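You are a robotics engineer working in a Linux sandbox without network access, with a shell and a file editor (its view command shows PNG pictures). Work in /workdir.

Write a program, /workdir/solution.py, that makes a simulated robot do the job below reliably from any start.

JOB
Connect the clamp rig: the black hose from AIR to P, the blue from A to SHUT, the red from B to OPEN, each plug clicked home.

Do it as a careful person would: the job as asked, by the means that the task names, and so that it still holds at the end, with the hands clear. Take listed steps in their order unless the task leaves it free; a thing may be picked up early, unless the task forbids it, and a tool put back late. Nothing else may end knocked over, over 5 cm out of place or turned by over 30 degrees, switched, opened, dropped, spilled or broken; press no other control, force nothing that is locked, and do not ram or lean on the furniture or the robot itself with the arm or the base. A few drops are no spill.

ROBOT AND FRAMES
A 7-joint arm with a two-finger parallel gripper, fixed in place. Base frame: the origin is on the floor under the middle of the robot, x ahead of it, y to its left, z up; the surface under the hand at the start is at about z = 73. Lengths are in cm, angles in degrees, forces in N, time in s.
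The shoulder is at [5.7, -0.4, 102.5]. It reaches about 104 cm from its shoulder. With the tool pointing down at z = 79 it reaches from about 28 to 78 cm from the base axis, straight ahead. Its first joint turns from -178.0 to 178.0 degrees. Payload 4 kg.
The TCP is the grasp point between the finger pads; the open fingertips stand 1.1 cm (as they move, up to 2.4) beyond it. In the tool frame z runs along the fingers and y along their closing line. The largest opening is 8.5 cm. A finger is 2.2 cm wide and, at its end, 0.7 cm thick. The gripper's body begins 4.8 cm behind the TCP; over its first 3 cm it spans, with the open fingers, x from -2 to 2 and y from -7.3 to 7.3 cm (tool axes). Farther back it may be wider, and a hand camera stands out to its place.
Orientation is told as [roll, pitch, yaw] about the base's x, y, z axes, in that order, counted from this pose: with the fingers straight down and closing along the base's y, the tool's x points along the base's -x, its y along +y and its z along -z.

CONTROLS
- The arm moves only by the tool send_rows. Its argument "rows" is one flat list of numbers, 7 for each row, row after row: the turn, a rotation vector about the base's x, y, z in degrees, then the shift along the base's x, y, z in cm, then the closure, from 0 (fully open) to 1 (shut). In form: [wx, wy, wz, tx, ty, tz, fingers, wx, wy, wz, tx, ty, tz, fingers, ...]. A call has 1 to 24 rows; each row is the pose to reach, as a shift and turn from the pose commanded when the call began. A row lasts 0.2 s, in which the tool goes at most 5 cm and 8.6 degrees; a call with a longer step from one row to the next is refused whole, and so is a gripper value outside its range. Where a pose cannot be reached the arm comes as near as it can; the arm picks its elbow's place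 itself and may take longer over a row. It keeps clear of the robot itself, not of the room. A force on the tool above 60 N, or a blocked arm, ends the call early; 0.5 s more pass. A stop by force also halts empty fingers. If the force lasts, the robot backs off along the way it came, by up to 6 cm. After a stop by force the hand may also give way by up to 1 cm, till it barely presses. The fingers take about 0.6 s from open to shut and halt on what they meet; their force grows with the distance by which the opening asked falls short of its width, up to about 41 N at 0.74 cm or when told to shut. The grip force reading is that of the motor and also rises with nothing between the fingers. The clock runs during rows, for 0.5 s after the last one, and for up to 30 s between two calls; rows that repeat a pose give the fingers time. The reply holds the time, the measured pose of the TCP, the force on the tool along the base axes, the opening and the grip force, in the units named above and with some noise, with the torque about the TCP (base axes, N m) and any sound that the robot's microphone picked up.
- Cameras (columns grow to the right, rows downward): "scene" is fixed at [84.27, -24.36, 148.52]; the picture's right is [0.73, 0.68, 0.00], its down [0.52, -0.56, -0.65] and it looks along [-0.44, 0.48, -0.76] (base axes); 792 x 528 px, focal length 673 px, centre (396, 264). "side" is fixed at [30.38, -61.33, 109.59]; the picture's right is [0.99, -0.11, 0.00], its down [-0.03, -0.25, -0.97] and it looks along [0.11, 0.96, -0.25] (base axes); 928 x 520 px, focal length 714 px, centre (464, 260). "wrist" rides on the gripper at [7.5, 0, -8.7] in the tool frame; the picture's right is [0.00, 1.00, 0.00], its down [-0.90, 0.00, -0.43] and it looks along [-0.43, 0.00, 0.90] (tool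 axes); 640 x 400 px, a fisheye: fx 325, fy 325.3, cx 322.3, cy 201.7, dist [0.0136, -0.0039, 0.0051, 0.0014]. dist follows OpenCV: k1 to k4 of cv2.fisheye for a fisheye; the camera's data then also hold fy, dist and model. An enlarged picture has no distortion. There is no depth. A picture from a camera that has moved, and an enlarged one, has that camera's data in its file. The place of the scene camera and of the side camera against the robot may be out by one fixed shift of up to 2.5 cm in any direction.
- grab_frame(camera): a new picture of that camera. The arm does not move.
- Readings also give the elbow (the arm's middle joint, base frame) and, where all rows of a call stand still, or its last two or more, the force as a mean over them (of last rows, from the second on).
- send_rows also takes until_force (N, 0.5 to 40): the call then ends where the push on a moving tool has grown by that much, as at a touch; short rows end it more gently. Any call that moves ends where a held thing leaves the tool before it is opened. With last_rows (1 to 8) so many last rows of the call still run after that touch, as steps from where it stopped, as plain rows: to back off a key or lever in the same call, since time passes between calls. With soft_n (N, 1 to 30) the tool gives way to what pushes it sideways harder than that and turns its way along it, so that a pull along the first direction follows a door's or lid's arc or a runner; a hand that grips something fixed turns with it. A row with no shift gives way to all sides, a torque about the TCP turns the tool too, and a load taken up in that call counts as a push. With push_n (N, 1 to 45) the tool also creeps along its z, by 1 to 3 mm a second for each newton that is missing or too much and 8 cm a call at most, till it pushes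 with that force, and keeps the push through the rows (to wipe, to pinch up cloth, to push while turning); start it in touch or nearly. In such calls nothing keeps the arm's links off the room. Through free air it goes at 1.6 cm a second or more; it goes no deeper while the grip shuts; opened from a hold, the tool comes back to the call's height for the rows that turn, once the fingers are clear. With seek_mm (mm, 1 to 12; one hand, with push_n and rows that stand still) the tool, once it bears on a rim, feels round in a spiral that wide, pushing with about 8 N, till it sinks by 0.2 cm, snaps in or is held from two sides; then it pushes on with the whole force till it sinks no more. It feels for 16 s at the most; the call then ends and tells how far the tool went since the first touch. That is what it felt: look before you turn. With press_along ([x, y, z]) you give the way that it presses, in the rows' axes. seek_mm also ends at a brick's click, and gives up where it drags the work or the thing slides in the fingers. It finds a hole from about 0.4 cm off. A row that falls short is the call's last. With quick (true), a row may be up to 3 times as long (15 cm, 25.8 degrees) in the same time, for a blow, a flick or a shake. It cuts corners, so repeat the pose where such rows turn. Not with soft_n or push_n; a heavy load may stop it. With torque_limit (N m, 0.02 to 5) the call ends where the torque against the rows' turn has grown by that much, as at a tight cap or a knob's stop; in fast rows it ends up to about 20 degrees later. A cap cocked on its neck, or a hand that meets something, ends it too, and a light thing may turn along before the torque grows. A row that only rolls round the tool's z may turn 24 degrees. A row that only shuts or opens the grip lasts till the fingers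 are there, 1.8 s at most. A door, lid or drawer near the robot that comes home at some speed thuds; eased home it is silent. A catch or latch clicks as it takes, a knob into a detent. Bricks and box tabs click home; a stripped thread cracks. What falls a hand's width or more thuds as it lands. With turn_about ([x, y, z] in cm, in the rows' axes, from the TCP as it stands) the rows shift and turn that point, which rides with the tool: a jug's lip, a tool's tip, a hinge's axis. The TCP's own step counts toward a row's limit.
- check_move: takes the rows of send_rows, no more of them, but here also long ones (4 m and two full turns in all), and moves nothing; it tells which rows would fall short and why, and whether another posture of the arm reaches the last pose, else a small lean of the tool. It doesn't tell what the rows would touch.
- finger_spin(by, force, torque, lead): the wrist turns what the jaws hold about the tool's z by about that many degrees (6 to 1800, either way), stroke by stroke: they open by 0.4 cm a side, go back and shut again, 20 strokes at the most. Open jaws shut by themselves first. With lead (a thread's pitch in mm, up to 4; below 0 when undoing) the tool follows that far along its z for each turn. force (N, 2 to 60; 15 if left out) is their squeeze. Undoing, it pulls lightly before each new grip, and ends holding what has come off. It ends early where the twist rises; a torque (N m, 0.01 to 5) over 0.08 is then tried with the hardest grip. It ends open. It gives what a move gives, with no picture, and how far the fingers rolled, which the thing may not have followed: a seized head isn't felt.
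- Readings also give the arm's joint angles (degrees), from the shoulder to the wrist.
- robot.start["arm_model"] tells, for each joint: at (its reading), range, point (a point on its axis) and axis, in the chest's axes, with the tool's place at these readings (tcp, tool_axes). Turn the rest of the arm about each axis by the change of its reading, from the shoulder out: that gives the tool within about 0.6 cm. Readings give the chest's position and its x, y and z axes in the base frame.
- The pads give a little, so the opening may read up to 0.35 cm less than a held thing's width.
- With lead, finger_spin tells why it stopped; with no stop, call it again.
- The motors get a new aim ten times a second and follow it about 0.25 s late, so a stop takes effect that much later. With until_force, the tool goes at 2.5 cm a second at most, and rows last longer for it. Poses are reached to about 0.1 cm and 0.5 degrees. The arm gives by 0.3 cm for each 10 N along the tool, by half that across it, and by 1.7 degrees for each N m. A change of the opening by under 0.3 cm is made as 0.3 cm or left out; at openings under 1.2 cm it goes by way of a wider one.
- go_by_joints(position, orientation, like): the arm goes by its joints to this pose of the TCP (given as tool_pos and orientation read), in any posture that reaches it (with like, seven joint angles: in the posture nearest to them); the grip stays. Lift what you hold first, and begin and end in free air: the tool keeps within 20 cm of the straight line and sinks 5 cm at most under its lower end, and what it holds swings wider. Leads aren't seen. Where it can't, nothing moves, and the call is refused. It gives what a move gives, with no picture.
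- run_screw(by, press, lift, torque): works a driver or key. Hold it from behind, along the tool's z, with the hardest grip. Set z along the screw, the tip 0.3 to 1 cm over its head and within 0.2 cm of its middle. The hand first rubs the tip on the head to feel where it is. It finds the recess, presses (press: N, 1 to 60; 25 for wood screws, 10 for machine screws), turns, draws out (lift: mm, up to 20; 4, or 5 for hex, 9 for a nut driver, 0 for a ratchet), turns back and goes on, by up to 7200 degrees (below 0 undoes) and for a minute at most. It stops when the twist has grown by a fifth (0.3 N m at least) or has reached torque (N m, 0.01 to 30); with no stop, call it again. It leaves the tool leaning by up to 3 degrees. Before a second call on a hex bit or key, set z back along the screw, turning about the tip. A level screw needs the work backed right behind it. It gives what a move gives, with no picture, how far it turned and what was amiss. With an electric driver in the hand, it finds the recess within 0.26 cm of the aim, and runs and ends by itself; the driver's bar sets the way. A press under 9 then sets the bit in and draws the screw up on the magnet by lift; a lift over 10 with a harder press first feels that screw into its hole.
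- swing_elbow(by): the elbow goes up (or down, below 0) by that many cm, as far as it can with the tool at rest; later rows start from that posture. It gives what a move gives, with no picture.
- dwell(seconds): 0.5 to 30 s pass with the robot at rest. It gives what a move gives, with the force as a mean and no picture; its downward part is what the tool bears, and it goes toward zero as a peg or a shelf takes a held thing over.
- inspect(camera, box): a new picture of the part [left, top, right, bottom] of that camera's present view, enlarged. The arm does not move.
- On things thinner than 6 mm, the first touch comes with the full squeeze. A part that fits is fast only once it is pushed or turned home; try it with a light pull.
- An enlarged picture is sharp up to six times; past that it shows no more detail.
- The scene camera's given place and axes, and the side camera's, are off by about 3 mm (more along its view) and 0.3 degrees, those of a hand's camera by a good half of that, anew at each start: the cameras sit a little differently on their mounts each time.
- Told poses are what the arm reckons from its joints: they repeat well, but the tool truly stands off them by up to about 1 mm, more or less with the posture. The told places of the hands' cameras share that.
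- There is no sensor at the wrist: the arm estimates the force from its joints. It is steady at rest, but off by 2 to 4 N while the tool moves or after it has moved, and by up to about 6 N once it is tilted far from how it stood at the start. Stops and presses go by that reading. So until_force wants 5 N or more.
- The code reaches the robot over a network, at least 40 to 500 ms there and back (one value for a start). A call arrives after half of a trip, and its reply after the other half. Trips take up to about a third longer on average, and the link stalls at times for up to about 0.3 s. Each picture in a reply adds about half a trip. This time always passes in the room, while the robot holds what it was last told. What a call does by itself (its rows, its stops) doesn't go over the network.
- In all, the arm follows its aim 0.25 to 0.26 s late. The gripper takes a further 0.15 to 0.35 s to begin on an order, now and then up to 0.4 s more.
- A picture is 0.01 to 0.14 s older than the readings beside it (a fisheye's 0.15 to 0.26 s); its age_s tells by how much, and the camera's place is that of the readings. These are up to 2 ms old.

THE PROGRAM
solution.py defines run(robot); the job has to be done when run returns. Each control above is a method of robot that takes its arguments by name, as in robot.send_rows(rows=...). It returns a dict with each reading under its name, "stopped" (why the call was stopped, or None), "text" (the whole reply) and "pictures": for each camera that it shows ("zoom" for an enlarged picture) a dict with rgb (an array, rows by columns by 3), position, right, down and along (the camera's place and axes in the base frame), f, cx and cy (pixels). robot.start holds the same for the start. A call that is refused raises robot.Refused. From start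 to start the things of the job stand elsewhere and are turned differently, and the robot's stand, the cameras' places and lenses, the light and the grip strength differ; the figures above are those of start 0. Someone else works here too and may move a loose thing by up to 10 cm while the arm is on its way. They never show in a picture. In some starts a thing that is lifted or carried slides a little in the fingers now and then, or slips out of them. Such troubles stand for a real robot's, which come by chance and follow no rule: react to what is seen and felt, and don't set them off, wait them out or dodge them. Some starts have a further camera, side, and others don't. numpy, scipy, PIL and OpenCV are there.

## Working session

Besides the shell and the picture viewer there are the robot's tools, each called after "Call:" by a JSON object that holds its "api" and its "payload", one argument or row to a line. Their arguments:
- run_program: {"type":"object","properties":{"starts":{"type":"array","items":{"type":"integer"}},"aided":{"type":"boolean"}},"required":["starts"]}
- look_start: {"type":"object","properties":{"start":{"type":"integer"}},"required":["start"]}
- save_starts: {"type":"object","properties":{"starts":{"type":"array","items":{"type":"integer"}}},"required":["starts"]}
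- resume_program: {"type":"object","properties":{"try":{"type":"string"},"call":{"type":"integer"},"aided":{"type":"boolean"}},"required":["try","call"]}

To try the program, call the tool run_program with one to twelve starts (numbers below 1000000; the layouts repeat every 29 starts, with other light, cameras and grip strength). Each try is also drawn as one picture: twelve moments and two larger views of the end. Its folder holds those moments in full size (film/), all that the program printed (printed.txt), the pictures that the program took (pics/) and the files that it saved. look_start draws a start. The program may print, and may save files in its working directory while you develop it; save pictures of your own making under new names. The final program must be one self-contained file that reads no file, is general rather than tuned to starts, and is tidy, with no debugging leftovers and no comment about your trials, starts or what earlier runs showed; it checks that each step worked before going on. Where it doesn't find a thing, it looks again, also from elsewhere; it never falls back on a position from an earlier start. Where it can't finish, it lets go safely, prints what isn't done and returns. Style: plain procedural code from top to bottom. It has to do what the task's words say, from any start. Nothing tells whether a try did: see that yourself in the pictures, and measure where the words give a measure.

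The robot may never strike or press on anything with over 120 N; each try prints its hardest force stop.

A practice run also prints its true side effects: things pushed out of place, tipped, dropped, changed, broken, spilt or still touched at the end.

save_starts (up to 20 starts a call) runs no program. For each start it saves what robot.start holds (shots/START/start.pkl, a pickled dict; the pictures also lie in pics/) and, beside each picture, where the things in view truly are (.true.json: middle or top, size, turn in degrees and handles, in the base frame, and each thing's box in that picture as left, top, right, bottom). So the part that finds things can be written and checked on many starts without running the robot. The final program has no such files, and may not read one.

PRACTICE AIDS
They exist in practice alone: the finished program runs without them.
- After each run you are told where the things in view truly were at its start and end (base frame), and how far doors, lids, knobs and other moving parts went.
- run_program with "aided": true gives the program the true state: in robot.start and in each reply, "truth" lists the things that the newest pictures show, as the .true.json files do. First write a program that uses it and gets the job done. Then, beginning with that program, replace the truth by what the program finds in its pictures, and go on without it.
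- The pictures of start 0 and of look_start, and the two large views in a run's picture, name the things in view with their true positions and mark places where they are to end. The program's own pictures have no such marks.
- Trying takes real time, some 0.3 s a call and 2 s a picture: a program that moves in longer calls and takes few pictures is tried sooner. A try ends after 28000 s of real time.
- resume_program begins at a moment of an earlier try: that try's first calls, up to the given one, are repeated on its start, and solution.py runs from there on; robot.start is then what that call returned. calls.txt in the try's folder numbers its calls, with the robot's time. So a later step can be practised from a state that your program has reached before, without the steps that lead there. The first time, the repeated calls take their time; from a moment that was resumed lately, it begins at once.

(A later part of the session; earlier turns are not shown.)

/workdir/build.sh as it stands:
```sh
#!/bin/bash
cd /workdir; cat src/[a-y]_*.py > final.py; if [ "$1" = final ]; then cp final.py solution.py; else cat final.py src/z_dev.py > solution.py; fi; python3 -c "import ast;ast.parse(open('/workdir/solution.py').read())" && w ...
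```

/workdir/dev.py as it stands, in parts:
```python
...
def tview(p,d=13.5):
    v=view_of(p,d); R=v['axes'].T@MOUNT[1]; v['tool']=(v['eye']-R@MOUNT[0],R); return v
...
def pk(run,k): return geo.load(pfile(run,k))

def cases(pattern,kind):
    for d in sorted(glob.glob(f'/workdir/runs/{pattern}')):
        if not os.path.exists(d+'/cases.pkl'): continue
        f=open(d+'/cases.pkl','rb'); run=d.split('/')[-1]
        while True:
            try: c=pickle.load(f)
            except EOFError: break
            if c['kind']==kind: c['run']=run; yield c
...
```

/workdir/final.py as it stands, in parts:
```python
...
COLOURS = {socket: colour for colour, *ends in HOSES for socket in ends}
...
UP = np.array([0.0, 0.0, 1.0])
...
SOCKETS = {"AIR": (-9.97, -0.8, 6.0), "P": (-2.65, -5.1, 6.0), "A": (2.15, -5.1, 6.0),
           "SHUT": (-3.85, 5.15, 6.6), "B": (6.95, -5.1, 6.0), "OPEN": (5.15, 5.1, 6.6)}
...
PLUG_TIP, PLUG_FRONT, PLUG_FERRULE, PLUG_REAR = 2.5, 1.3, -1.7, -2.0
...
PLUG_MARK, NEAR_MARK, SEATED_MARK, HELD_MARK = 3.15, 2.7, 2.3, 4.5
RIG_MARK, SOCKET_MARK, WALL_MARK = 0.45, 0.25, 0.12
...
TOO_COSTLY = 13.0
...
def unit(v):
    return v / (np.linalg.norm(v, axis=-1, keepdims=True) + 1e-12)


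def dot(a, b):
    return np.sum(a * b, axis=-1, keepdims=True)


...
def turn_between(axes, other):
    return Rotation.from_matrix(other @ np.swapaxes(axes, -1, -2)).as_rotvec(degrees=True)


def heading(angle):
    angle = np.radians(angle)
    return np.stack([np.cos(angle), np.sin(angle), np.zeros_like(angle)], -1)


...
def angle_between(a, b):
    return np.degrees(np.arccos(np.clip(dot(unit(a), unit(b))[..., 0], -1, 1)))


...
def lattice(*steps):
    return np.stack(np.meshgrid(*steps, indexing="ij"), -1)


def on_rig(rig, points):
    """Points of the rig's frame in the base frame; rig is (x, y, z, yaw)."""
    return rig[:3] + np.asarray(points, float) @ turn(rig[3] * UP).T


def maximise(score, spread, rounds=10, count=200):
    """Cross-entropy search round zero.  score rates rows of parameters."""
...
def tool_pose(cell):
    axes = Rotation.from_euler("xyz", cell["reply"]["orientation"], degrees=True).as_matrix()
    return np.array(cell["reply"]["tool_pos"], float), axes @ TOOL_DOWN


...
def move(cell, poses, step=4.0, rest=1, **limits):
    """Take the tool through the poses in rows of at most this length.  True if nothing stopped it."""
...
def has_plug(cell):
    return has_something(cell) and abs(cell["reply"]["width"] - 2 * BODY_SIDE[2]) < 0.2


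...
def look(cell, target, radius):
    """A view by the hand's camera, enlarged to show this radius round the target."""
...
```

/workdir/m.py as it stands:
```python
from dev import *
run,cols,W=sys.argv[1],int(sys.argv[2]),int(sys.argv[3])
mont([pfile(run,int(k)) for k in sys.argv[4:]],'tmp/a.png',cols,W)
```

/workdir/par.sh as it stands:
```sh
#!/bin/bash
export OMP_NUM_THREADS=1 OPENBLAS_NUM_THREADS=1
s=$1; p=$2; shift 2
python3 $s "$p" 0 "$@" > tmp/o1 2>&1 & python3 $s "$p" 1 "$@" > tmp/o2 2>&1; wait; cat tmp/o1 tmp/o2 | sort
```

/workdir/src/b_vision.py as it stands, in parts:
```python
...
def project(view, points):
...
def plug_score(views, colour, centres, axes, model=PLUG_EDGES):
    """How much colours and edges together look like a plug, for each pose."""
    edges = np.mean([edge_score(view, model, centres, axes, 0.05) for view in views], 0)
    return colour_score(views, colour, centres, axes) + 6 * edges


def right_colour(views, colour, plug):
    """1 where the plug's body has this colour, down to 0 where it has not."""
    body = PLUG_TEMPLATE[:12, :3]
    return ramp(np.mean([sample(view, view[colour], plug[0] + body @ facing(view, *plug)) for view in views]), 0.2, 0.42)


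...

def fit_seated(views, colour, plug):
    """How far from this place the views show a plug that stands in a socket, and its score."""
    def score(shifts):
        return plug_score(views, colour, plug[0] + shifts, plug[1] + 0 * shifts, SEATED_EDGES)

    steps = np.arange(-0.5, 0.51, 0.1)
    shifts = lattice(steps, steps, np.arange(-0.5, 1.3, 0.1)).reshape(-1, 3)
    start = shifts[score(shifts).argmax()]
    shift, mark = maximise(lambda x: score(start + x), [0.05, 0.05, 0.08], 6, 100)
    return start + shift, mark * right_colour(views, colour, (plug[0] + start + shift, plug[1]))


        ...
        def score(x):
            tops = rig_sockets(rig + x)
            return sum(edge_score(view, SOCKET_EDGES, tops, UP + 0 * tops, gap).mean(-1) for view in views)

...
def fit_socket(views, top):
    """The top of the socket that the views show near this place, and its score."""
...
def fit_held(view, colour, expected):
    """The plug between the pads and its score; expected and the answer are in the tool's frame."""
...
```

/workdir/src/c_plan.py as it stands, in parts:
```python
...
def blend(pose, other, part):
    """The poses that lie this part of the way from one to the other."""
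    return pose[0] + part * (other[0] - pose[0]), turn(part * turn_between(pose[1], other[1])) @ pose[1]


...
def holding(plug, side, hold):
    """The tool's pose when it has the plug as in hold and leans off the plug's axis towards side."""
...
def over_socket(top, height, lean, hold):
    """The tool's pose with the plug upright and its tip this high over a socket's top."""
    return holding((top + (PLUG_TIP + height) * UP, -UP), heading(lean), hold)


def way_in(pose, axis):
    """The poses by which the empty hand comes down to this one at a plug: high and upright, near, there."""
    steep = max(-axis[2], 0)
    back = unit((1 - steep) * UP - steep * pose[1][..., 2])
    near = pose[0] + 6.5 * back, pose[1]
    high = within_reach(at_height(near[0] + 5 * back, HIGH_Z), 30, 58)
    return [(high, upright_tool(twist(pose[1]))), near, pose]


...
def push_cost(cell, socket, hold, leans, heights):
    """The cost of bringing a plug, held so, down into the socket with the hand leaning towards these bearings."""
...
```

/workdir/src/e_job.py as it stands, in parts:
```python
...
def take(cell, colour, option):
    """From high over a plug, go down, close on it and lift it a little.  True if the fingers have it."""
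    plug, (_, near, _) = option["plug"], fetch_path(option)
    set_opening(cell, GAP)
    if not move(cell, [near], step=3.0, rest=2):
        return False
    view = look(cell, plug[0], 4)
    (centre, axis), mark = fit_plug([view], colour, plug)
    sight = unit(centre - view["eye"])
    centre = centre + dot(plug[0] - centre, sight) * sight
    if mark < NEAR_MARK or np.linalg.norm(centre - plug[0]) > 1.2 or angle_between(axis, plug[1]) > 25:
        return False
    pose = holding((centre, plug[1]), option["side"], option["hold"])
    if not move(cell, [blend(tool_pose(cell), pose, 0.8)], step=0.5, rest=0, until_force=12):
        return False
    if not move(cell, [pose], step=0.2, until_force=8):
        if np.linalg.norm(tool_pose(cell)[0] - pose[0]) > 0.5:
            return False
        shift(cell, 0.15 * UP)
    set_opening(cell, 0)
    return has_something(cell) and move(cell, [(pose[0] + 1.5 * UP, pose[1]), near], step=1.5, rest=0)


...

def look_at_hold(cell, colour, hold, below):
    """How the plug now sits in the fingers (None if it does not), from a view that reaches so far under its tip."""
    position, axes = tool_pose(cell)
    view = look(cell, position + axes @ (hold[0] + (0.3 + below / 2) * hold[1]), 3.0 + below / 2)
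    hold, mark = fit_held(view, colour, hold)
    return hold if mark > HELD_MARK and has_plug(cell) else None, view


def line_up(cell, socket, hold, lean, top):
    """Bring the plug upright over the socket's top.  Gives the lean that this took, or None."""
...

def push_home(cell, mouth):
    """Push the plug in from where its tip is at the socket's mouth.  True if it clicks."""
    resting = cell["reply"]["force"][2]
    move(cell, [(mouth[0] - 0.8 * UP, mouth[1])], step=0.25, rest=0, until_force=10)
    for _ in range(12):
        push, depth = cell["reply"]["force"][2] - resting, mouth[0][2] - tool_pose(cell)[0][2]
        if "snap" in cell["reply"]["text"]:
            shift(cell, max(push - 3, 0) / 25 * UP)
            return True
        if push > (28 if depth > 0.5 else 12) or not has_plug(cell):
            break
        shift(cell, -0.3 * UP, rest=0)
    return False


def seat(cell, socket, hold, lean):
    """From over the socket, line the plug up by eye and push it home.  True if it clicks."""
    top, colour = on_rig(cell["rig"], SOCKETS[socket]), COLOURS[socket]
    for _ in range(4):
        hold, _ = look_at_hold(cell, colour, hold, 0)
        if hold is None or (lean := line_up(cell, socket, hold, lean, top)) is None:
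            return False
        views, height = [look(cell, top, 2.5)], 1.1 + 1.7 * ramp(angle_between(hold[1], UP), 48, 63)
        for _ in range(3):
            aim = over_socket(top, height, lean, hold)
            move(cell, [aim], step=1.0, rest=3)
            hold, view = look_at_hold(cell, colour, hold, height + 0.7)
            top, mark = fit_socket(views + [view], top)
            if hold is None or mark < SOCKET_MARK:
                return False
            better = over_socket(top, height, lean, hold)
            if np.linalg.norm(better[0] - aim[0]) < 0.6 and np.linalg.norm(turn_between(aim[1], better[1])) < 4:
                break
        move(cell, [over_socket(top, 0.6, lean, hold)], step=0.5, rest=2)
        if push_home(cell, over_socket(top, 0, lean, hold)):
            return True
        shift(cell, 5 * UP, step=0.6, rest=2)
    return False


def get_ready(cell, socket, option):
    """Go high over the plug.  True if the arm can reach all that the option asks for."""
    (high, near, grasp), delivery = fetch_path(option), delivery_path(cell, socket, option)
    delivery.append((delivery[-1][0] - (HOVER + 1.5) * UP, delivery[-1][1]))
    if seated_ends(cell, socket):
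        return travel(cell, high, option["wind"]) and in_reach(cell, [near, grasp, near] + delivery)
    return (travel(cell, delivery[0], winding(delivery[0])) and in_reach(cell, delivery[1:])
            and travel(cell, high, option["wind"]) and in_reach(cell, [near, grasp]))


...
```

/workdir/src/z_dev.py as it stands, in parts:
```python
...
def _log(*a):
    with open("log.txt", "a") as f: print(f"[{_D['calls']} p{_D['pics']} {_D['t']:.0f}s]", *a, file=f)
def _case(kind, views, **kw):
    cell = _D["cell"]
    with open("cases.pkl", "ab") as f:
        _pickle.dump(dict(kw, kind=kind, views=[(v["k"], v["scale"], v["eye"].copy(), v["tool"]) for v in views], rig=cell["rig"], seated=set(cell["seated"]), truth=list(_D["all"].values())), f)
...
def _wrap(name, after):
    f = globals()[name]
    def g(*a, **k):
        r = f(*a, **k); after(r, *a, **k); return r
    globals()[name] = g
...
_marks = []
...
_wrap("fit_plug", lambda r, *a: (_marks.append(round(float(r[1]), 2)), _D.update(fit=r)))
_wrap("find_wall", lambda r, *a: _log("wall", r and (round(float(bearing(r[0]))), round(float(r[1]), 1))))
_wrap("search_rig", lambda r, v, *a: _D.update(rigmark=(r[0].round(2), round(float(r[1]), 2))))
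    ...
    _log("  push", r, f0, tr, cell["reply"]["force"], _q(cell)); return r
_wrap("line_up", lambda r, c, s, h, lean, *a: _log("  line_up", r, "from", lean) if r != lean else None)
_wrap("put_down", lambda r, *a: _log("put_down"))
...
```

View /workdir/tmp/a.png

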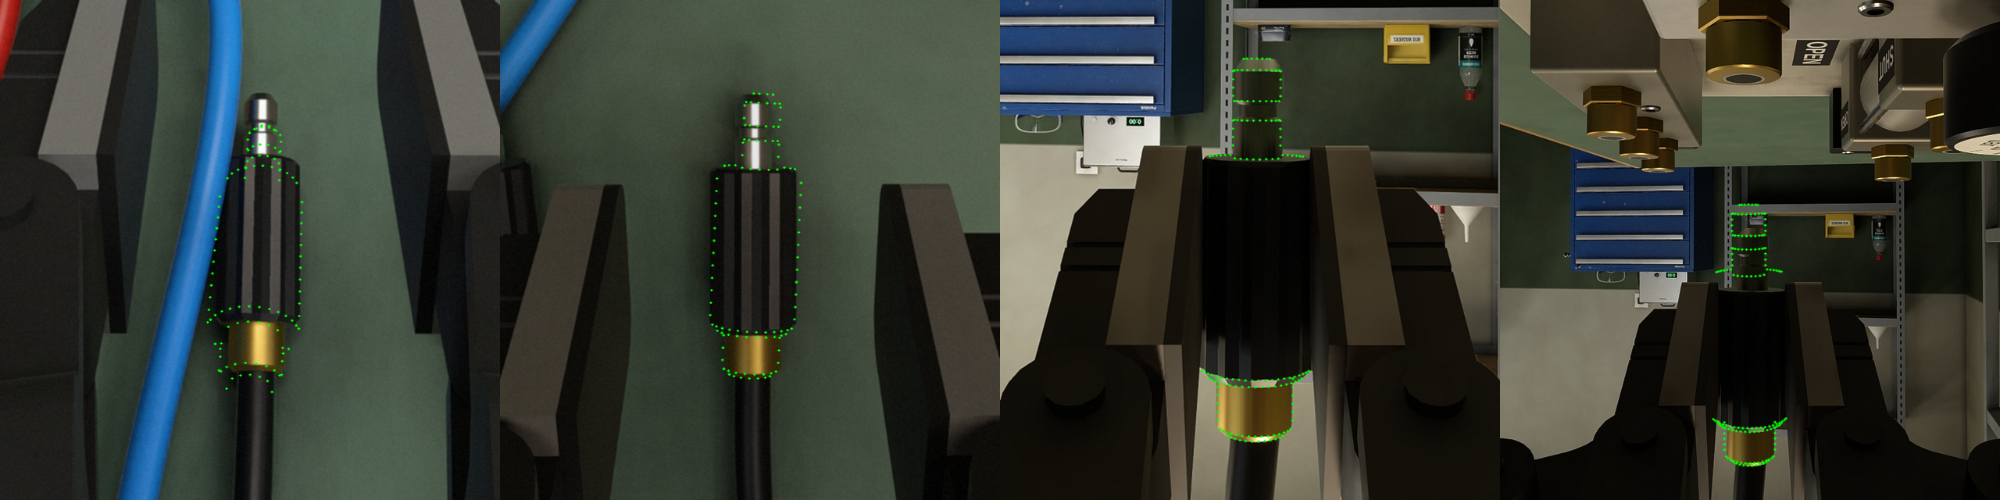

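```bash
cd /workdir; cp -r src src_019; python3 - <<'E'
p='src/b_vision.py'; s=open(p).read()
s=s.replace('''def fit_seated(views''','''def refit_plug(view, colour, plug):
    """The plug moved and turned, across the line of sight only, to where a near view shows it, and its score."""
    sight = unit(plug[0] - view["eye"])
    sideways = unit(np.cross(sight, plug[1]))

    def poses(x):
        return (plug[0] + x[..., :1] * sideways + x[..., 1:2] * np.cross(sight, sideways),
                unit(plug[1] + x[..., 2:] * sideways))

    steps = np.arange(-1.0, 1.01, 0.08)
    tries = lattice(steps, steps, np.arange(-0.24, 0.25, 0.08)).reshape(-1, 3)
    start = tries[plug_score([view], colour, *poses(tries)).argmax()]
    shift, mark = maximise(lambda x: plug_score([view], colour, *poses(start + x)), [0.05] * 3, 5, 80)
    return poses(start + shift), mark * right_colour([view], colour, poses(start + shift))


def fit_seated(views''')
open(p,'w').write(s)
p='src/c_plan.py'; s=open(p).read()
s=s.replace('''    steep = max(-axis[2], 0)
    back = unit((1 - steep) * UP - steep * pose[1][..., 2])
''','''    steep, closing = max(-axis[2], 0), pose[1][..., 1]
    back = unit((1 - steep) * (UP - dot(UP, closing) * closing) - steep * pose[1][..., 2])
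''')
open(p,'w').write(s)
p='src/e_job.py'; s=open(p).read()
old=s[s.index('    view = look(cell, plug[0], 4)'):s.index('    if not move(cell, [blend(tool_pose')]
s=s.replace(old,'''    (centre, _), mark = refit_plug(look(cell, plug[0], 4), colour, plug)
    if mark < NEAR_MARK:
        return False
    pose = holding((centre, plug[1]), option["side"], option["hold"])
''')
old=s[s.index('def look_at_hold'):s.index('def push_home')]
s=s.replace(old,'''def look_at_hold(cell, colour, hold):
    """How the plug now sits in the fingers, or None if it does not."""
    position, axes = tool_pose(cell)
    hold, mark = fit_held(look(cell, position + axes @ (hold[0] + 0.3 * hold[1]), 3), colour, hold)
    return hold if mark > HELD_MARK and has_plug(cell) else None


def easiest_lean(cell, socket, hold, lean):
    """The lean near the planned one that best suits the way in which the plug is held, or None."""
    changes = np.arange(-30, 31, 5.0)
    costs = push_cost(cell, socket, hold, lean + changes, [3]) + abs(changes) / 5
    return lean + changes[costs.argmin()] if costs.min() < TOO_COSTLY else None


''')
old=s[s.index('def seat('):s.index('def get_ready')]
s=s.replace(old,'''def line_up(cell, socket, hold, lean):
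    """Bring the plug upright over the socket, looking from two heights.  Gives the socket's top and the hold."""
    top = on_rig(cell["rig"], SOCKETS[socket])
    camera_over_tip = PLUG_TIP + (hold[0] - cell["mount"][0]) @ hold[1]
    height = max(1.1, 4.2 - camera_over_tip)
    if not move(cell, [over_socket(top, height + 4.4, lean, hold)], step=1.2, rest=3):
        return None, None
    upper = look(cell, top, 2.5)
    for _ in range(3):
        aim = over_socket(top, height, lean, hold)
        move(cell, [aim], step=1.0, rest=3)
        top, mark = fit_socket([upper, look(cell, top, 2.5)], top)
        hold = look_at_hold(cell, COLOURS[socket], hold)
        if hold is None or mark < SOCKET_MARK:
            return None, None
        better = over_socket(top, height, lean, hold)
        if np.linalg.norm(better[0] - aim[0]) < 0.6 and np.linalg.norm(turn_between(aim[1], better[1])) < 4:
            break
    return top, hold


def seat(cell, socket, hold, lean):
    """From over the socket, push the plug home; if it meets the rim, aim nearer or farther.  True if it clicks."""
    for aside in (0, 0.2, -0.2, 0.4, -0.4):
        hold = look_at_hold(cell, COLOURS[socket], hold)
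        if hold is None or (lean := easiest_lean(cell, socket, hold, lean)) is None:
            return False
        top, hold = line_up(cell, socket, hold, lean)
        if top is None:
            return False
        top = top + aside * heading(lean)
        move(cell, [over_socket(top, 0.6, lean, hold)], step=0.6, rest=2)
        if push_home(cell, over_socket(top, 0, lean, hold)):
            return True
        shift(cell, 5 * UP, step=0.6, rest=2)
    return False


''')
open(p,'w').write(s)
p='src/z_dev.py'; s=open(p).read()
s=s.replace('''_wrap("find_wall"''','''_wrap("refit_plug", lambda r, v, colour, plug: (_marks.append((round(float(r[1]), 2), round(float(np.linalg.norm(r[0][0] - plug[0])), 2))), _case("near", [v], colour=colour, plug=plug, found=r)))
_wrap("find_wall"''')
s=s.replace('_wrap("line_up", lambda r, c, s, h, lean, *a: _log("  line_up", r','_wrap("easiest_lean", lambda r, c, s, h, lean, *a: _log("  line_up", r')
open(p,'w').write(s)
E
./build.sh
cat > t38.py <<'E'
from dev import *
import re
pat=sys.argv[1]; part=int(sys.argv[2])
for n,d in enumerate(sorted(glob.glob('runs/'+pat))):
    if n%2!=part: continue
    run=d.split('/')[-1]; finds={c['views'][-1][0]:c for c in cases(run,'find')}
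    for l in open(d+'/log.txt'):
        m=re.match(r'\[\d+ p(\d+) .*take (\w+) .*near \[(.*?)\] width',l)
        if not m or int(m[1])-1 not in finds: continue
        k=int(m[1]); c=finds[k-1]; p=pk(run,k)
        v=tview(p,20); plug=min(c['found'],key=lambda q:np.linalg.norm(project(v,q[0])-v['centre']))
        v=tview(p,np.linalg.norm(p['position']-plug[0])); e0=c['views'][-1][2]-pk(run,k-1)['position']; v['eye']=v['eye']+(e0@c['views'][-1][3][1][:,2])*v['tool'][1][:,2]
        t0=time.time(); (ce,ax),mk=refit_plug(v,c['colour'],plug); t0=time.time()-t0
        s=unit(np.cross(UP,plug[0]-v['eye']))
        fake=[refit_plug(v,c['colour'],(plug[0]+dd,plug[1]))[1] for dd in (2.2*unit(np.cross(plug[1],plug[0]-v['eye'])),-2.5*plug[1])]
        print(f"{mk:.2f} old {m[3]} shift {np.linalg.norm(ce-plug[0]):.2f} ang {angle_between(ax,plug[1]):.0f} fake {np.round(fake,1)} {t0:.1f}s",c['colour'],run,k,m[2])
E
./par.sh t38.py "01[69]_*" > tmp/s38.txt; wc -l tmp/s38.txt; head -24 tmp/s38.txt; tail -3 tmp/s38.txt; sort -k5,5 tmp/s38.txt | tail -8; python3 - <<'E'
import re,numpy as np
F=np.array([[float(x) for x in re.search(r'fake \[(.*?)\]',l)[1].split()] for l in open('/workdir/tmp/s38.txt')]); print(np.percentile(F,[50,90,97,100],axis=0))
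E
```

```text
1337 solution.py
158 tmp/s38.txt
3.39 old 3.01 shift 0.42 ang 1 fake [0. 0.] 0.1s black 019_start20 21 True
3.67 old 3.45 shift 0.17 ang 2 fake [0.  1.1] 0.1s black 019_start21 11 True
3.70 old 3.9 shift 0.13 ang 1 fake [1.1 1.5] 0.1s black 019_start24 21 True
3.76 old 3.4 shift 0.02 ang 1 fake [0.  1.1] 0.1s black 019_start25 11 False
3.77 old 3.51 shift 0.08 ang 3 fake [0.5 1. ] 0.1s black 019_start26 11 True
3.77 old 3.76 shift 0.21 ang 3 fake [0.8 1.2] 0.1s black 016_start8 38 True
3.89 old 3.7 shift 0.04 ang 0 fake [1.  1.4] 0.1s black 016_start7 11 True
3.90 old 4.0 shift 0.16 ang 0 fake [1.1 1.1] 0.1s black 019_start17 11 True
3.95 old 3.75 shift 0.08 ang 2 fake [1.2 0.4] 0.1s black 019_start25 21 True
3.95 old 3.96 shift 0.15 ang 0 fake [1.1 1.1] 0.1s black 016_start17 11 True
3.96 old 3.99 shift 0.07 ang 1 fake [0.9 1.1] 0.1s black 019_start19 14 True
4.00 old 4.03 shift 0.19 ang 1 fake [1.3 1.3] 0.1s black 016_start8 48 True
4.01 old 3.69 shift 0.02 ang 0 fake [1.  1.1] 0.2s black 016_start10 11 True
4.03 old 3.84 shift 0.04 ang 0 fake [1.1 1.3] 0.1s black 019_start18 11 True
4.03 old 4.15 shift 0.10 ang 3 fake [1.2 0.9] 0.1s black 016_start12 11 True
4.04 old 3.71 shift 0.05 ang 1 fake [0.6 1.3] 0.1s black 016_start9 11 True
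4.05 old 4.06 shift 0.10 ang 1 fake [1.3 0.8] 0.1s black 019_start24 11 False
4.05 old 4.12 shift 0.15 ang 0 fake [1.5 1.4] 0.1s black 016_start13 11 True
4.08 old 3.87 shift 0.04 ang 1 fake [1.8 1.3] 0.1s black 019_start27 11 True
4.08 old 4.11 shift 0.02 ang 0 fake [1.4 0.8] 0.1s black 016_start22 11 True
4.10 old 4.16 shift 0.06 ang 0 fake [0.7 2. ] 0.1s black 016_start11 21 True
4.11 old 3.89 shift 0.22 ang 1 fake [0.3 0.2] 0.1s black 016_start9 35 True
4.12 old 3.86 shift 0.08 ang 0 fake [0.8 1.2] 0.1s black 016_start3 11 True
4.12 old 3.91 shift 0.04 ang 0 fake [0.9 1.3] 0.1s black 019_start20 11 True
5.48 old 5.37 shift 0.47 ang 0 fake [0.  1.6] 0.1s blue 016_start5 34 True
5.55 old 5.62 shift 0.41 ang 0 fake [2.5 1.5] 0.1s black 016_start9 25 True
5.99 old 5.94 shift 0.22 ang 2 fake [0.  2.4] 0.1s red 016_start13 67 True
5.40 old 5.4 shift 0.47 ang 0 fake [0.  1.9] 0.1s blue 019_start23 37 True
5.48 old 5.37 shift 0.47 ang 0 fake [0.  1.6] 0.1s blue 016_start5 34 True
4.46 old 4.37 shift 0.48 ang 2 fake [0.  1.8] 0.1s blue 019_start21 44 True
4.85 old 4.79 shift 0.48 ang 0 fake [0.  2.3] 0.1s red 016_start7 58 True
4.75 old 4.22 shift 0.49 ang 1 fake [0.  0.9] 0.1s red 019_start20 57 True
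5.04 old 4.94 shift 0.49 ang 0 fake [0.  1.3] 0.1s blue 019_start20 34 True
5.06 old 4.99 shift 0.50 ang 0 fake [0.  1.5] 0.1s red 016_start5 57 True
5.07 old 4.78 shift 0.51 ang 0 fake [0. 5.] 0.2s blue 016_start7 35 True
[[0.    1.3  ]
 [1.83  2.13 ]
 [2.6   2.658]
 [2.9   5.   ]]
```

```bash
cd /workdir; cat t33.py; sed -n 1,8p runs/019_start19/log.txt | cut -c1-200;  python3 m.py 019_start19 3 530 5 6 7 8 9 10; cp tmp/a.png tmp/b.png; python3 -c "
import cv2,numpy as np
a=cv2.imread('/workdir/tmp/a.png'); b=cv2.imread('/workdir/shots/19/pics/000_scene.png'); b=cv2.resize(b,(795,530)); b=np.hstack([b,np.zeros((530,a.shape[1]-795,3),np.uint8)]); cv2.imwrite('/workdir/tmp/a.png',np.vstack([a,b]))"
```

```text
from dev import *
import dev
pat=sys.argv[1]; part=int(sys.argv[2])
for n,c in enumerate(cases(pat,'wide')):
    if n%2!=part: continue
    vs=cviews(c); ts=[t for t in ctruth(c,c['colour']) if t['centre'][2]<75]
    if not ts: continue
    place=np.array(ts[0]['centre'])
    class R: start={'pictures':{'scene':pk(c['run'],1)}}
    cell={'robot':R,'rig':c['rig']}; w=find_wall(vs+[scene_view(cell)],place,bearing(place-c['rig'][:3]))
    print(c['run'],w and (round(float(bearing(w[0]))),round(float(w[1]),1)))
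[8 p4 14s] fit_rig [ 55.88  20.17  72.88 309.4 ] [([56.0, 20.1, 76.6], -51.0)]
[8 p4 14s] check_rig (array([ 55.88,  20.16,  72.89, 309.28]), 0.71)
[15 p7 22s] wall None
[22 p10 31s] find black [0.35, 0.35, 0.33, 0.31, 0.3, 0.28]
[22 p10 31s] wall (134, 39.7)
[29 p13 42s] find black [3.88, 3.88, 3.88, 3.88, 3.83, 3.83] 
      [32.43 36.03 73.89] y-34 t98 loc[-27.1  -8.3   0.9] | true [32.5, 36.1, 73.9] y-29.0 t98 
      [35.58 33.12 73.67] y-41 t90 loc[-22.9  -7.7   0.7] | true [35.7, 33.2, 73.7] y-42.0 t90
```

View /workdir/tmp/a.png

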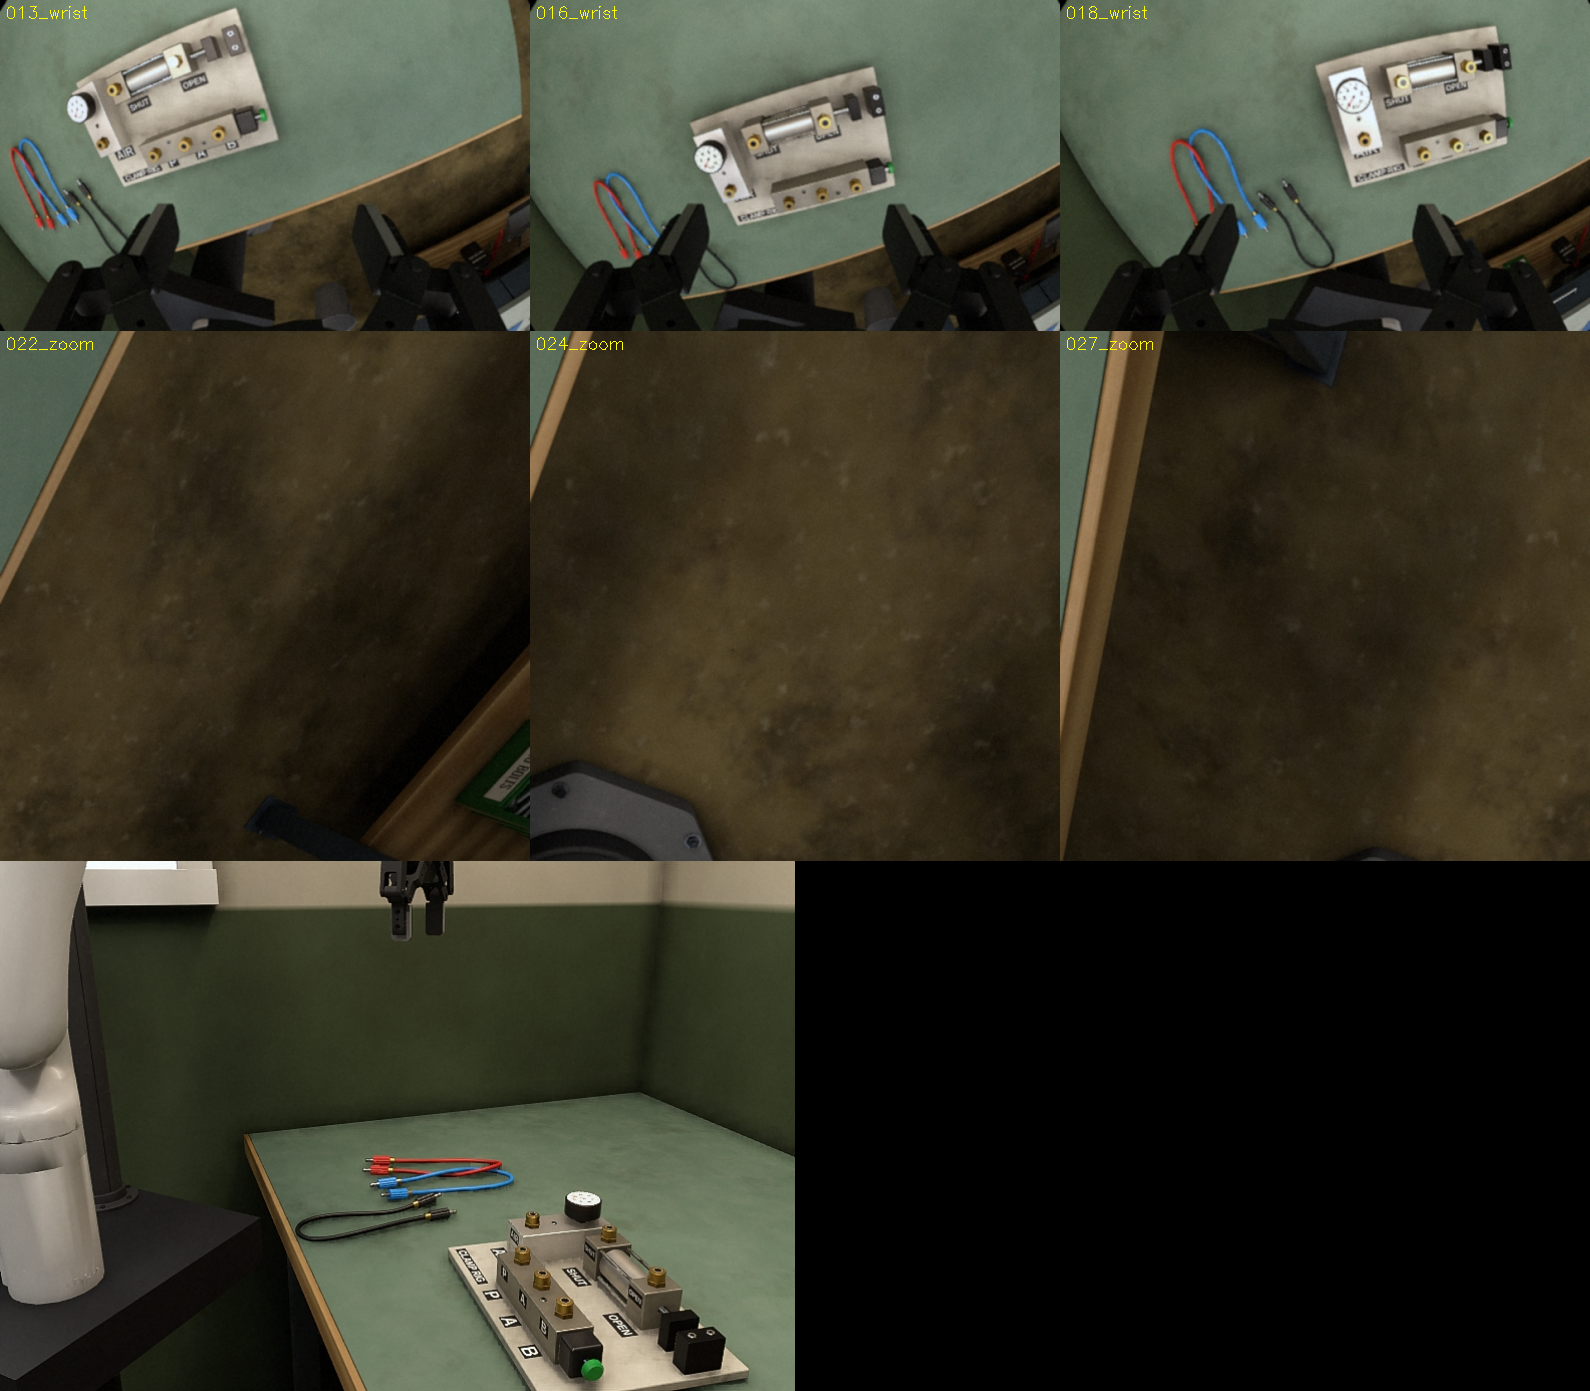

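Call:
{"api": "resume_program", "payload": {
  "try": "019_start24",
  "call": 212,
  "aided": true
}}

```text
start 24: the program ran to its end; ended at 666 s after 146 calls; force stops 0; side effects: none; picture: runs/020_start24/film.png
truly, at the start (base frame, cm): black hose middle [45.6, 32.7, 73.9]; black plug middle [56.1, 34.1, 73.9], turned -82.0 degrees; black plug middle [55.9, 30.1, 73.7], turned -93.0 degrees; blue hose middle [55.7, 37.8, 73.9]; blue plug middle [45.2, 36.2, 73.8], turned 99.0 degrees; blue plug middle [45.2, 40.2, 73.7], turned 90.0 degrees; red hose middle [56.5, 42.8, 73.6]; red plug middle [45.9, 44.4, 73.7], turned 68.0 degrees; red plug middle [47.3, 48.2, 73.7], turned 69.0 degrees
truly, at the end (base frame, cm): black hose middle [47.7, 6.8, 90.3]; black plug middle [47.3, 2.6, 80.1], turned 8.0 degrees; black plug middle [50.0, 10.5, 80.1], turned -47.0 degrees; blue hose middle [51.6, 4.1, 88.7]; blue plug middle [48.3, -2.1, 80.1], turned 134.0 degrees; blue plug middle [57.1, 5.9, 80.7], turned -64.0 degrees; red hose middle [53.7, -4.1, 90.7]; red plug middle [49.3, -6.8, 80.1], turned -82.0 degrees; red plug middle [58.9, -2.9, 80.7], turned -9.0 degrees; clamp rig middle [52.8, 0.9, 76.6], turned -78.0 degrees
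All six plugs are clicked home.
```

Call:
{"api": "run_program", "payload": {
  "starts": [19,100,101,102,103,104,105,106,107,108,109,110],
  "aided": true
}}

```text
start 19: the program ran to its end; ended at 740 s after 398 calls; force stops 0; side effects: none; picture: runs/021_start19/film.png
truly, at the start (base frame, cm): black hose middle [27.1, 26.9, 73.5]; black plug middle [32.5, 36.1, 73.9], turned -29.0 degrees; black plug middle [35.7, 33.2, 73.7], turned -42.0 degrees; blue hose middle [33.9, 44.9, 73.6]; blue plug middle [28.0, 36.0, 73.9], turned 147.0 degrees; blue plug middle [24.9, 39.0, 73.7], turned 135.0 degrees; red hose middle [30.4, 49.2, 73.6]; red plug middle [21.7, 42.9, 73.7], turned 111.0 degrees; red plug middle [20.2, 46.6, 73.7], turned 114.0 degrees; clamp rig middle [56.0, 20.1, 76.6], turned -51.0 degrees
truly, at the end (base frame, cm): black hose middle [49.1, 22.5, 90.4]; black plug middle [50.4, 19.1, 80.1], turned 70.0 degrees; black plug middle [49.1, 27.3, 80.1], turned -4.0 degrees; blue hose middle [53.1, 22.6, 88.5]; blue plug middle [53.4, 15.3, 80.1], turned 168.0 degrees; blue plug middle [57.5, 26.5, 80.7], turned -2.0 degrees; red hose middle [59.0, 16.2, 89.6]; red plug middle [56.5, 11.6, 80.1], turned 121.0 degrees; red plug middle [63.2, 19.5, 80.7], turned 173.0 degrees; clamp rig middle [56.0, 20.1, 76.6], turned -51.0 degrees
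All six plugs are clicked home.

start 100: the program ran to its end; ended at 607 s after 348 calls; force stops 0; side effects: none; picture: runs/021_start100/film.png
truly, at the start (base frame, cm): black hose middle [47.1, 25.2, 73.5]; black plug middle [57.4, 28.0, 73.9], turned -74.0 degrees; black plug middle [57.6, 23.7, 73.7], turned -86.0 degrees; blue hose middle [55.8, 33.1, 73.5]; blue plug middle [45.3, 30.5, 73.9], turned 104.0 degrees; blue plug middle [45.3, 34.8, 73.7], turned 92.0 degrees; red hose middle [52.6, 46.6, 73.5]; red plug middle [44.7, 39.3, 73.9], turned 134.0 degrees; red plug middle [42.6, 42.9, 73.7], turned 122.0 degrees
truly, at the end (base frame, cm): black hose middle [49.3, 3.2, 90.3]; black plug middle [49.6, -0.6, 80.1], turned 34.0 degrees; black plug middle [50.8, 7.7, 80.1], turned -27.0 degrees; blue hose middle [54.5, 1.5, 89.5]; blue plug middle [51.4, -5.0, 80.2], turned 151.0 degrees; blue plug middle [58.6, 4.3, 80.7], turned 0.0 degrees; red hose middle [57.8, -8.1, 90.4]; red plug middle [61.9, -4.0, 80.7], turned 111.0 degrees; red plug middle [53.2, -9.6, 80.1], turned 106.0 degrees; clamp rig middle [55.3, -1.3, 76.6], turned -68.0 degrees
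All six plugs are clicked home.

start 101: the program ran to its end; ended at 507 s after 284 calls; force stops 0; side effects: none; picture: runs/021_start101/film.png
truly, at the start (base frame, cm): black hose middle [33.4, 27.5, 73.9]; black plug middle [43.7, 24.6, 73.9], turned -101.0 degrees; black plug middle [41.7, 21.0, 73.7], turned -117.0 degrees; blue hose middle [45.7, 33.0, 73.5]; blue plug middle [35.3, 30.9, 73.9], turned 99.0 degrees; blue plug middle [35.2, 35.0, 73.7], turned 91.0 degrees; red hose middle [44.8, 39.2, 73.7]; red plug middle [34.2, 38.3, 73.9], turned 97.0 degrees; red plug middle [34.6, 42.4, 73.7], turned 85.0 degrees; clamp rig middle [47.5, -0.9, 76.6], turned -70.0 degrees
truly, at the end (base frame, cm): black hose middle [43.2, 3.4, 90.1]; black plug middle [43.4, 8.2, 80.1], turned 116.0 degrees; black plug middle [41.9, -0.1, 80.1], turned 142.0 degrees; blue hose middle [46.6, 1.7, 89.3]; blue plug middle [43.5, -4.5, 80.1], turned 159.0 degrees; blue plug middle [51.1, 4.6, 80.7], turned -44.0 degrees; red hose middle [49.5, -5.0, 89.5]; red plug middle [45.1, -9.1, 80.1], turned 148.0 degrees; red plug middle [54.1, -3.9, 80.7], turned -80.0 degrees; clamp rig middle [47.5, -0.9, 76.6], turned -70.0 degrees
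All six plugs are clicked home.

start 102: the program ran to its end; ended at 634 s after 354 calls; force stops 0; side effects: none; picture: runs/021_start102/film.png
truly, at the start (base frame, cm): black hose middle [32.5, 10.2, 73.5]; black plug middle [40.8, 16.9, 73.9], turned -50.0 degrees; black plug middle [42.8, 13.0, 73.7], turned -63.0 degrees; blue hose middle [50.7, 23.0, 73.5]; blue plug middle [40.3, 20.6, 73.9], turned 104.0 degrees; blue plug middle [40.3, 24.8, 73.7], turned 92.0 degrees; red hose middle [50.2, 33.7, 73.5]; red plug middle [40.6, 28.9, 73.9], turned 118.0 degrees; red plug middle [39.6, 33.1, 73.7], turned 105.0 degrees
truly, at the end (base frame, cm): black hose middle [45.8, -6.1, 90.3]; black plug middle [45.6, -1.4, 80.1], turned 145.0 degrees; black plug middle [44.6, -9.7, 80.1], turned -166.0 degrees; blue hose middle [49.2, -7.7, 89.1]; blue plug middle [46.5, -14.1, 80.1], turned 142.0 degrees; blue plug middle [53.4, -4.5, 80.7], turned -44.0 degrees; red hose middle [52.8, -14.0, 89.5]; red plug middle [48.5, -18.5, 80.1], turned 130.0 degrees; red plug middle [57.0, -12.8, 80.7], turned -46.0 degrees; clamp rig middle [50.3, -10.2, 76.6], turned -66.0 degrees
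All six plugs are clicked home.

start 103: the program ran to its end; ended at 525 s after 299 calls; force stops 0; side effects: none; picture: runs/021_start103/film.png
truly, at the start (base frame, cm): black hose middle [40.6, 16.7, 73.6]; black plug middle [50.9, 19.6, 73.9], turned -75.0 degrees; black plug middle [51.0, 15.4, 73.7], turned -85.0 degrees; blue hose middle [50.7, 23.7, 73.6]; blue plug middle [40.3, 20.8, 73.9], turned 105.0 degrees; blue plug middle [40.2, 25.0, 73.7], turned 95.0 degrees; red hose middle [49.9, 31.1, 73.5]; red plug middle [39.8, 27.6, 73.9], turned 110.0 degrees; red plug middle [39.3, 31.9, 73.7], turned 98.0 degrees; clamp rig middle [47.6, -4.4, 76.6], turned -93.0 degrees
truly, at the end (base frame, cm): black hose middle [44.5, 3.1, 90.2]; black plug middle [42.8, -1.4, 80.1], turned -32.0 degrees; black plug middle [47.4, 5.6, 80.1], turned -56.0 degrees; blue hose middle [48.1, -1.7, 89.5]; blue plug middle [42.6, -6.2, 80.1], turned 143.0 degrees; blue plug middle [53.1, -0.7, 80.7], turned -67.0 degrees; red hose middle [48.2, -8.9, 89.9]; red plug middle [42.3, -11.0, 80.1], turned 147.0 degrees; red plug middle [52.6, -9.6, 80.7], turned -81.0 degrees; clamp rig middle [47.7, -4.4, 76.6], turned -93.0 degrees
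All six plugs are clicked home.

start 104: the program ran to its end; ended at 889 s after 503 calls; force stops 0; side effects: pressed on fitting bench with the arm or base; picture: runs/021_start104/film.png
truly, at the start (base frame, cm): black hose middle [36.8, 23.5, 73.5]; black plug middle [47.1, 20.4, 73.7], turned -73.0 degrees; black plug middle [45.2, 17.0, 73.7], turned -119.0 degrees; blue hose middle [45.9, 28.7, 74.6]; blue plug middle [36.4, 22.8, 73.7], turned 98.0 degrees; blue plug middle [35.2, 30.3, 73.7], turned 95.0 degrees; red hose middle [47.0, 32.4, 73.9]; red plug middle [36.5, 34.3, 73.8], turned 77.0 degrees; red plug middle [38.0, 38.2, 73.7], turned 69.0 degrees; clamp rig middle [44.3, -2.6, 76.6], turned -63.0 degrees
truly, at the end (base frame, cm): black hose middle [38.7, 1.4, 90.5]; black plug middle [39.1, 5.9, 80.1], turned 101.0 degrees; black plug middle [38.7, -2.5, 80.1], turned -157.0 degrees; blue hose middle [42.2, -0.6, 88.5]; blue plug middle [47.1, 3.3, 80.7], turned 110.0 degrees; blue plug middle [40.9, -6.8, 80.1], turned -32.0 degrees; red hose middle [47.2, -6.4, 89.8]; red plug middle [43.1, -11.0, 80.1], turned 144.0 degrees; red plug middle [51.3, -4.7, 80.7], turned -50.0 degrees; clamp rig middle [44.3, -2.6, 76.6], turned -63.0 degrees
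All six plugs are clicked home.

start 105: the program ran to its end; ended at 761 s after 380 calls; force stops 0; side effects: none; picture: runs/021_start105/film.png
truly, at the start (base frame, cm): black hose middle [36.9, 30.0, 73.5]; black plug middle [47.2, 32.9, 73.9], turned -73.0 degrees; black plug middle [47.5, 28.6, 73.7], turned -85.0 degrees; blue hose middle [50.7, 38.0, 73.5]; blue plug middle [40.3, 35.5, 73.9], turned 104.0 degrees; blue plug middle [40.2, 39.9, 73.7], turned 92.0 degrees; red hose middle [51.6, 45.8, 73.5]; red plug middle [41.3, 43.0, 73.9], turned 106.0 degrees; red plug middle [41.1, 47.3, 73.7], turned 94.0 degrees; clamp rig middle [50.8, 5.0, 76.6], turned -75.0 degrees
truly, at the end (base frame, cm): black hose middle [45.2, 10.7, 90.2]; black plug middle [45.3, 6.3, 80.1], turned -13.0 degrees; black plug middle [47.4, 14.4, 80.1], turned -26.0 degrees; blue hose middle [50.0, 7.4, 89.1]; blue plug middle [46.5, 1.7, 80.1], turned 139.0 degrees; blue plug middle [54.7, 10.2, 80.7], turned -72.0 degrees; red hose middle [52.2, -0.4, 89.6]; red plug middle [47.8, -2.9, 80.1], turned 147.0 degrees; red plug middle [57.1, 1.5, 80.7], turned -160.0 degrees; clamp rig middle [50.8, 5.0, 76.6], turned -75.0 degrees
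All six plugs are clicked home.

start 106: the program ran to its end; ended at 855 s after 540 calls; force stops 0; side effects: none; picture: runs/021_start106/film.png
truly, at the start (base frame, cm): black hose middle [27.1, 26.9, 73.5]; black plug middle [32.5, 36.1, 73.9], turned -29.0 degrees; black plug middle [35.7, 33.2, 73.7], turned -42.0 degrees; blue hose middle [33.9, 44.9, 73.6]; blue plug middle [28.0, 36.0, 73.9], turned 147.0 degrees; blue plug middle [24.9, 39.0, 73.7], turned 135.0 degrees; red hose middle [30.4, 49.2, 73.6]; red plug middle [21.7, 42.9, 73.7], turned 111.0 degrees; red plug middle [20.2, 46.6, 73.7], turned 114.0 degrees; clamp rig middle [56.0, 20.1, 76.6], turned -51.0 degrees
truly, at the end (base frame, cm): black hose middle [54.8, 24.0, 87.3]; black plug middle [50.4, 19.1, 80.1], turned 61.0 degrees; black plug middle [49.0, 27.4, 80.1], turned -3.0 degrees; blue hose middle [56.9, 21.1, 90.2]; blue plug middle [53.5, 15.3, 80.1], turned 165.0 degrees; blue plug middle [57.5, 26.5, 80.7], turned 39.0 degrees; red hose middle [59.0, 15.8, 89.5]; red plug middle [63.2, 19.5, 80.7], turned 3.0 degrees; red plug middle [56.5, 11.6, 80.1], turned -49.0 degrees; clamp rig middle [56.0, 20.1, 76.6], turned -51.0 degrees
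All six plugs are clicked home.

start 107: the program ran to its end; ended at 645 s after 285 calls; force stops 0; side effects: none; picture: runs/021_start107/film.png
truly, at the start (base frame, cm): black hose middle [33.3, 21.2, 73.5]; black plug middle [44.0, 21.7, 73.9], turned -87.0 degrees; black plug middle [43.3, 17.4, 73.7], turned -100.0 degrees; blue hose middle [50.8, 28.0, 73.5]; blue plug middle [40.3, 25.5, 73.9], turned 104.0 degrees; blue plug middle [40.3, 29.8, 73.7], turned 92.0 degrees; red hose middle [46.8, 36.8, 73.5]; red plug middle [36.6, 33.5, 73.9], turned 109.0 degrees; red plug middle [36.2, 37.8, 73.7], turned 97.0 degrees; clamp rig middle [49.5, -5.7, 76.6], turned -85.0 degrees
truly, at the end (base frame, cm): black hose middle [46.6, -0.5, 90.3]; black plug middle [47.8, 4.2, 80.1], turned 127.0 degrees; black plug middle [44.3, -3.4, 80.1], turned 171.0 degrees; blue hose middle [49.4, -2.8, 89.4]; blue plug middle [44.7, -8.2, 80.1], turned 149.0 degrees; blue plug middle [54.3, -1.2, 80.7], turned -42.0 degrees; red hose middle [50.7, -9.9, 89.8]; red plug middle [45.1, -13.0, 80.1], turned 148.0 degrees; red plug middle [55.1, -10.2, 80.7], turned -59.0 degrees; clamp rig middle [49.5, -5.7, 76.6], turned -85.0 degrees
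All six plugs are clicked home.

start 108: the program ran to its end; ended at 489 s after 290 calls; force stops 0; side effects: none; picture: runs/021_start108/film.png
truly, at the start (base frame, cm): black hose middle [33.0, 27.8, 73.5]; black plug middle [39.3, 36.5, 73.9], turned -35.0 degrees; black plug middle [42.2, 33.2, 73.7], turned -48.0 degrees; blue hose middle [40.8, 45.1, 73.5]; blue plug middle [35.2, 35.9, 73.9], turned 149.0 degrees; blue plug middle [32.1, 38.9, 73.7], turned 137.0 degrees; red hose middle [33.8, 52.2, 73.5]; red plug middle [30.5, 42.0, 73.9], turned 163.0 degrees; red plug middle [26.9, 44.2, 73.7], turned 151.0 degrees; clamp rig middle [61.6, 22.3, 76.6], turned -58.0 degrees
truly, at the end (base frame, cm): black hose middle [56.4, 25.8, 90.2]; black plug middle [55.6, 30.4, 80.1], turned 127.0 degrees; black plug middle [55.9, 22.0, 80.1], turned 178.0 degrees; blue hose middle [60.2, 24.9, 89.4]; blue plug middle [58.4, 17.9, 80.1], turned 162.0 degrees; blue plug middle [63.9, 28.4, 80.7], turned 32.0 degrees; red hose middle [64.7, 17.6, 89.7]; red plug middle [61.0, 13.9, 80.1], turned 158.0 degrees; red plug middle [68.6, 20.8, 80.7], turned -135.0 degrees; clamp rig middle [61.6, 22.3, 76.6], turned -58.0 degrees
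All six plugs are clicked home.

start 109: the program ran to its end; ended at 591 s after 282 calls; force stops 0; side effects: none; picture: runs/021_start109/film.png
truly, at the start (base frame, cm): black hose middle [40.4, 29.8, 73.5]; black plug middle [51.0, 28.7, 73.7], turned -116.0 degrees; black plug middle [49.8, 24.9, 73.8], turned -90.0 degrees; blue hose middle [51.0, 31.7, 74.0]; blue plug middle [41.4, 25.3, 74.2], turned 120.0 degrees; blue plug middle [40.1, 34.8, 73.7], turned 90.0 degrees; red hose middle [52.5, 39.0, 73.5]; red plug middle [42.0, 37.8, 73.9], turned 97.0 degrees; red plug middle [42.2, 41.9, 73.7], turned 87.0 degrees; clamp rig middle [47.4, 5.3, 76.6], turned -101.0 degrees
truly, at the end (base frame, cm): black hose middle [46.1, 11.6, 90.4]; black plug middle [43.0, 8.9, 80.1], turned -57.0 degrees; black plug middle [48.5, 15.2, 80.1], turned -99.0 degrees; blue hose middle [47.8, 7.7, 89.3]; blue plug middle [42.1, 4.2, 80.1], turned 133.0 degrees; blue plug middle [53.3, 8.2, 80.7], turned -94.0 degrees; red hose middle [46.8, 0.3, 89.7]; red plug middle [41.2, -0.5, 80.1], turned 139.0 degrees; red plug middle [51.6, -0.6, 80.7], turned -141.0 degrees; clamp rig middle [47.4, 5.3, 76.6], turned -101.0 degrees
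All six plugs are clicked home.

start 110: the program ran to its end; ended at 592 s after 293 calls; force stops 0; side effects: none; picture: runs/021_start110/film.png
truly, at the start (base frame, cm): black hose middle [36.3, 8.4, 73.5]; black plug middle [46.1, 12.7, 73.9], turned -65.0 degrees; black plug middle [46.9, 8.5, 73.7], turned -78.0 degrees; blue hose middle [55.6, 19.3, 74.1]; blue plug middle [45.4, 15.6, 73.9], turned 113.0 degrees; blue plug middle [45.3, 20.1, 73.8], turned 104.0 degrees; red hose middle [50.2, 23.1, 73.7]; red plug middle [39.6, 24.0, 73.8], turned 81.0 degrees; red plug middle [40.7, 28.0, 73.7], turned 74.0 degrees; clamp rig middle [55.1, -13.7, 76.6], turned -74.0 degrees
truly, at the end (base frame, cm): black hose middle [49.6, -8.8, 90.4]; black plug middle [49.6, -12.5, 80.1], turned 42.0 degrees; black plug middle [51.5, -4.3, 80.1], turned -35.0 degrees; blue hose middle [54.5, -10.5, 88.9]; blue plug middle [51.0, -17.1, 80.1], turned 114.0 degrees; blue plug middle [59.0, -8.4, 80.7], turned -50.0 degrees; red hose middle [57.0, -17.5, 89.5]; red plug middle [52.3, -21.7, 80.1], turned 110.0 degrees; red plug middle [61.6, -17.0, 80.6], turned -63.0 degrees; clamp rig middle [55.1, -13.7, 76.6], turned -74.0 degrees
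All six plugs are clicked home.
```

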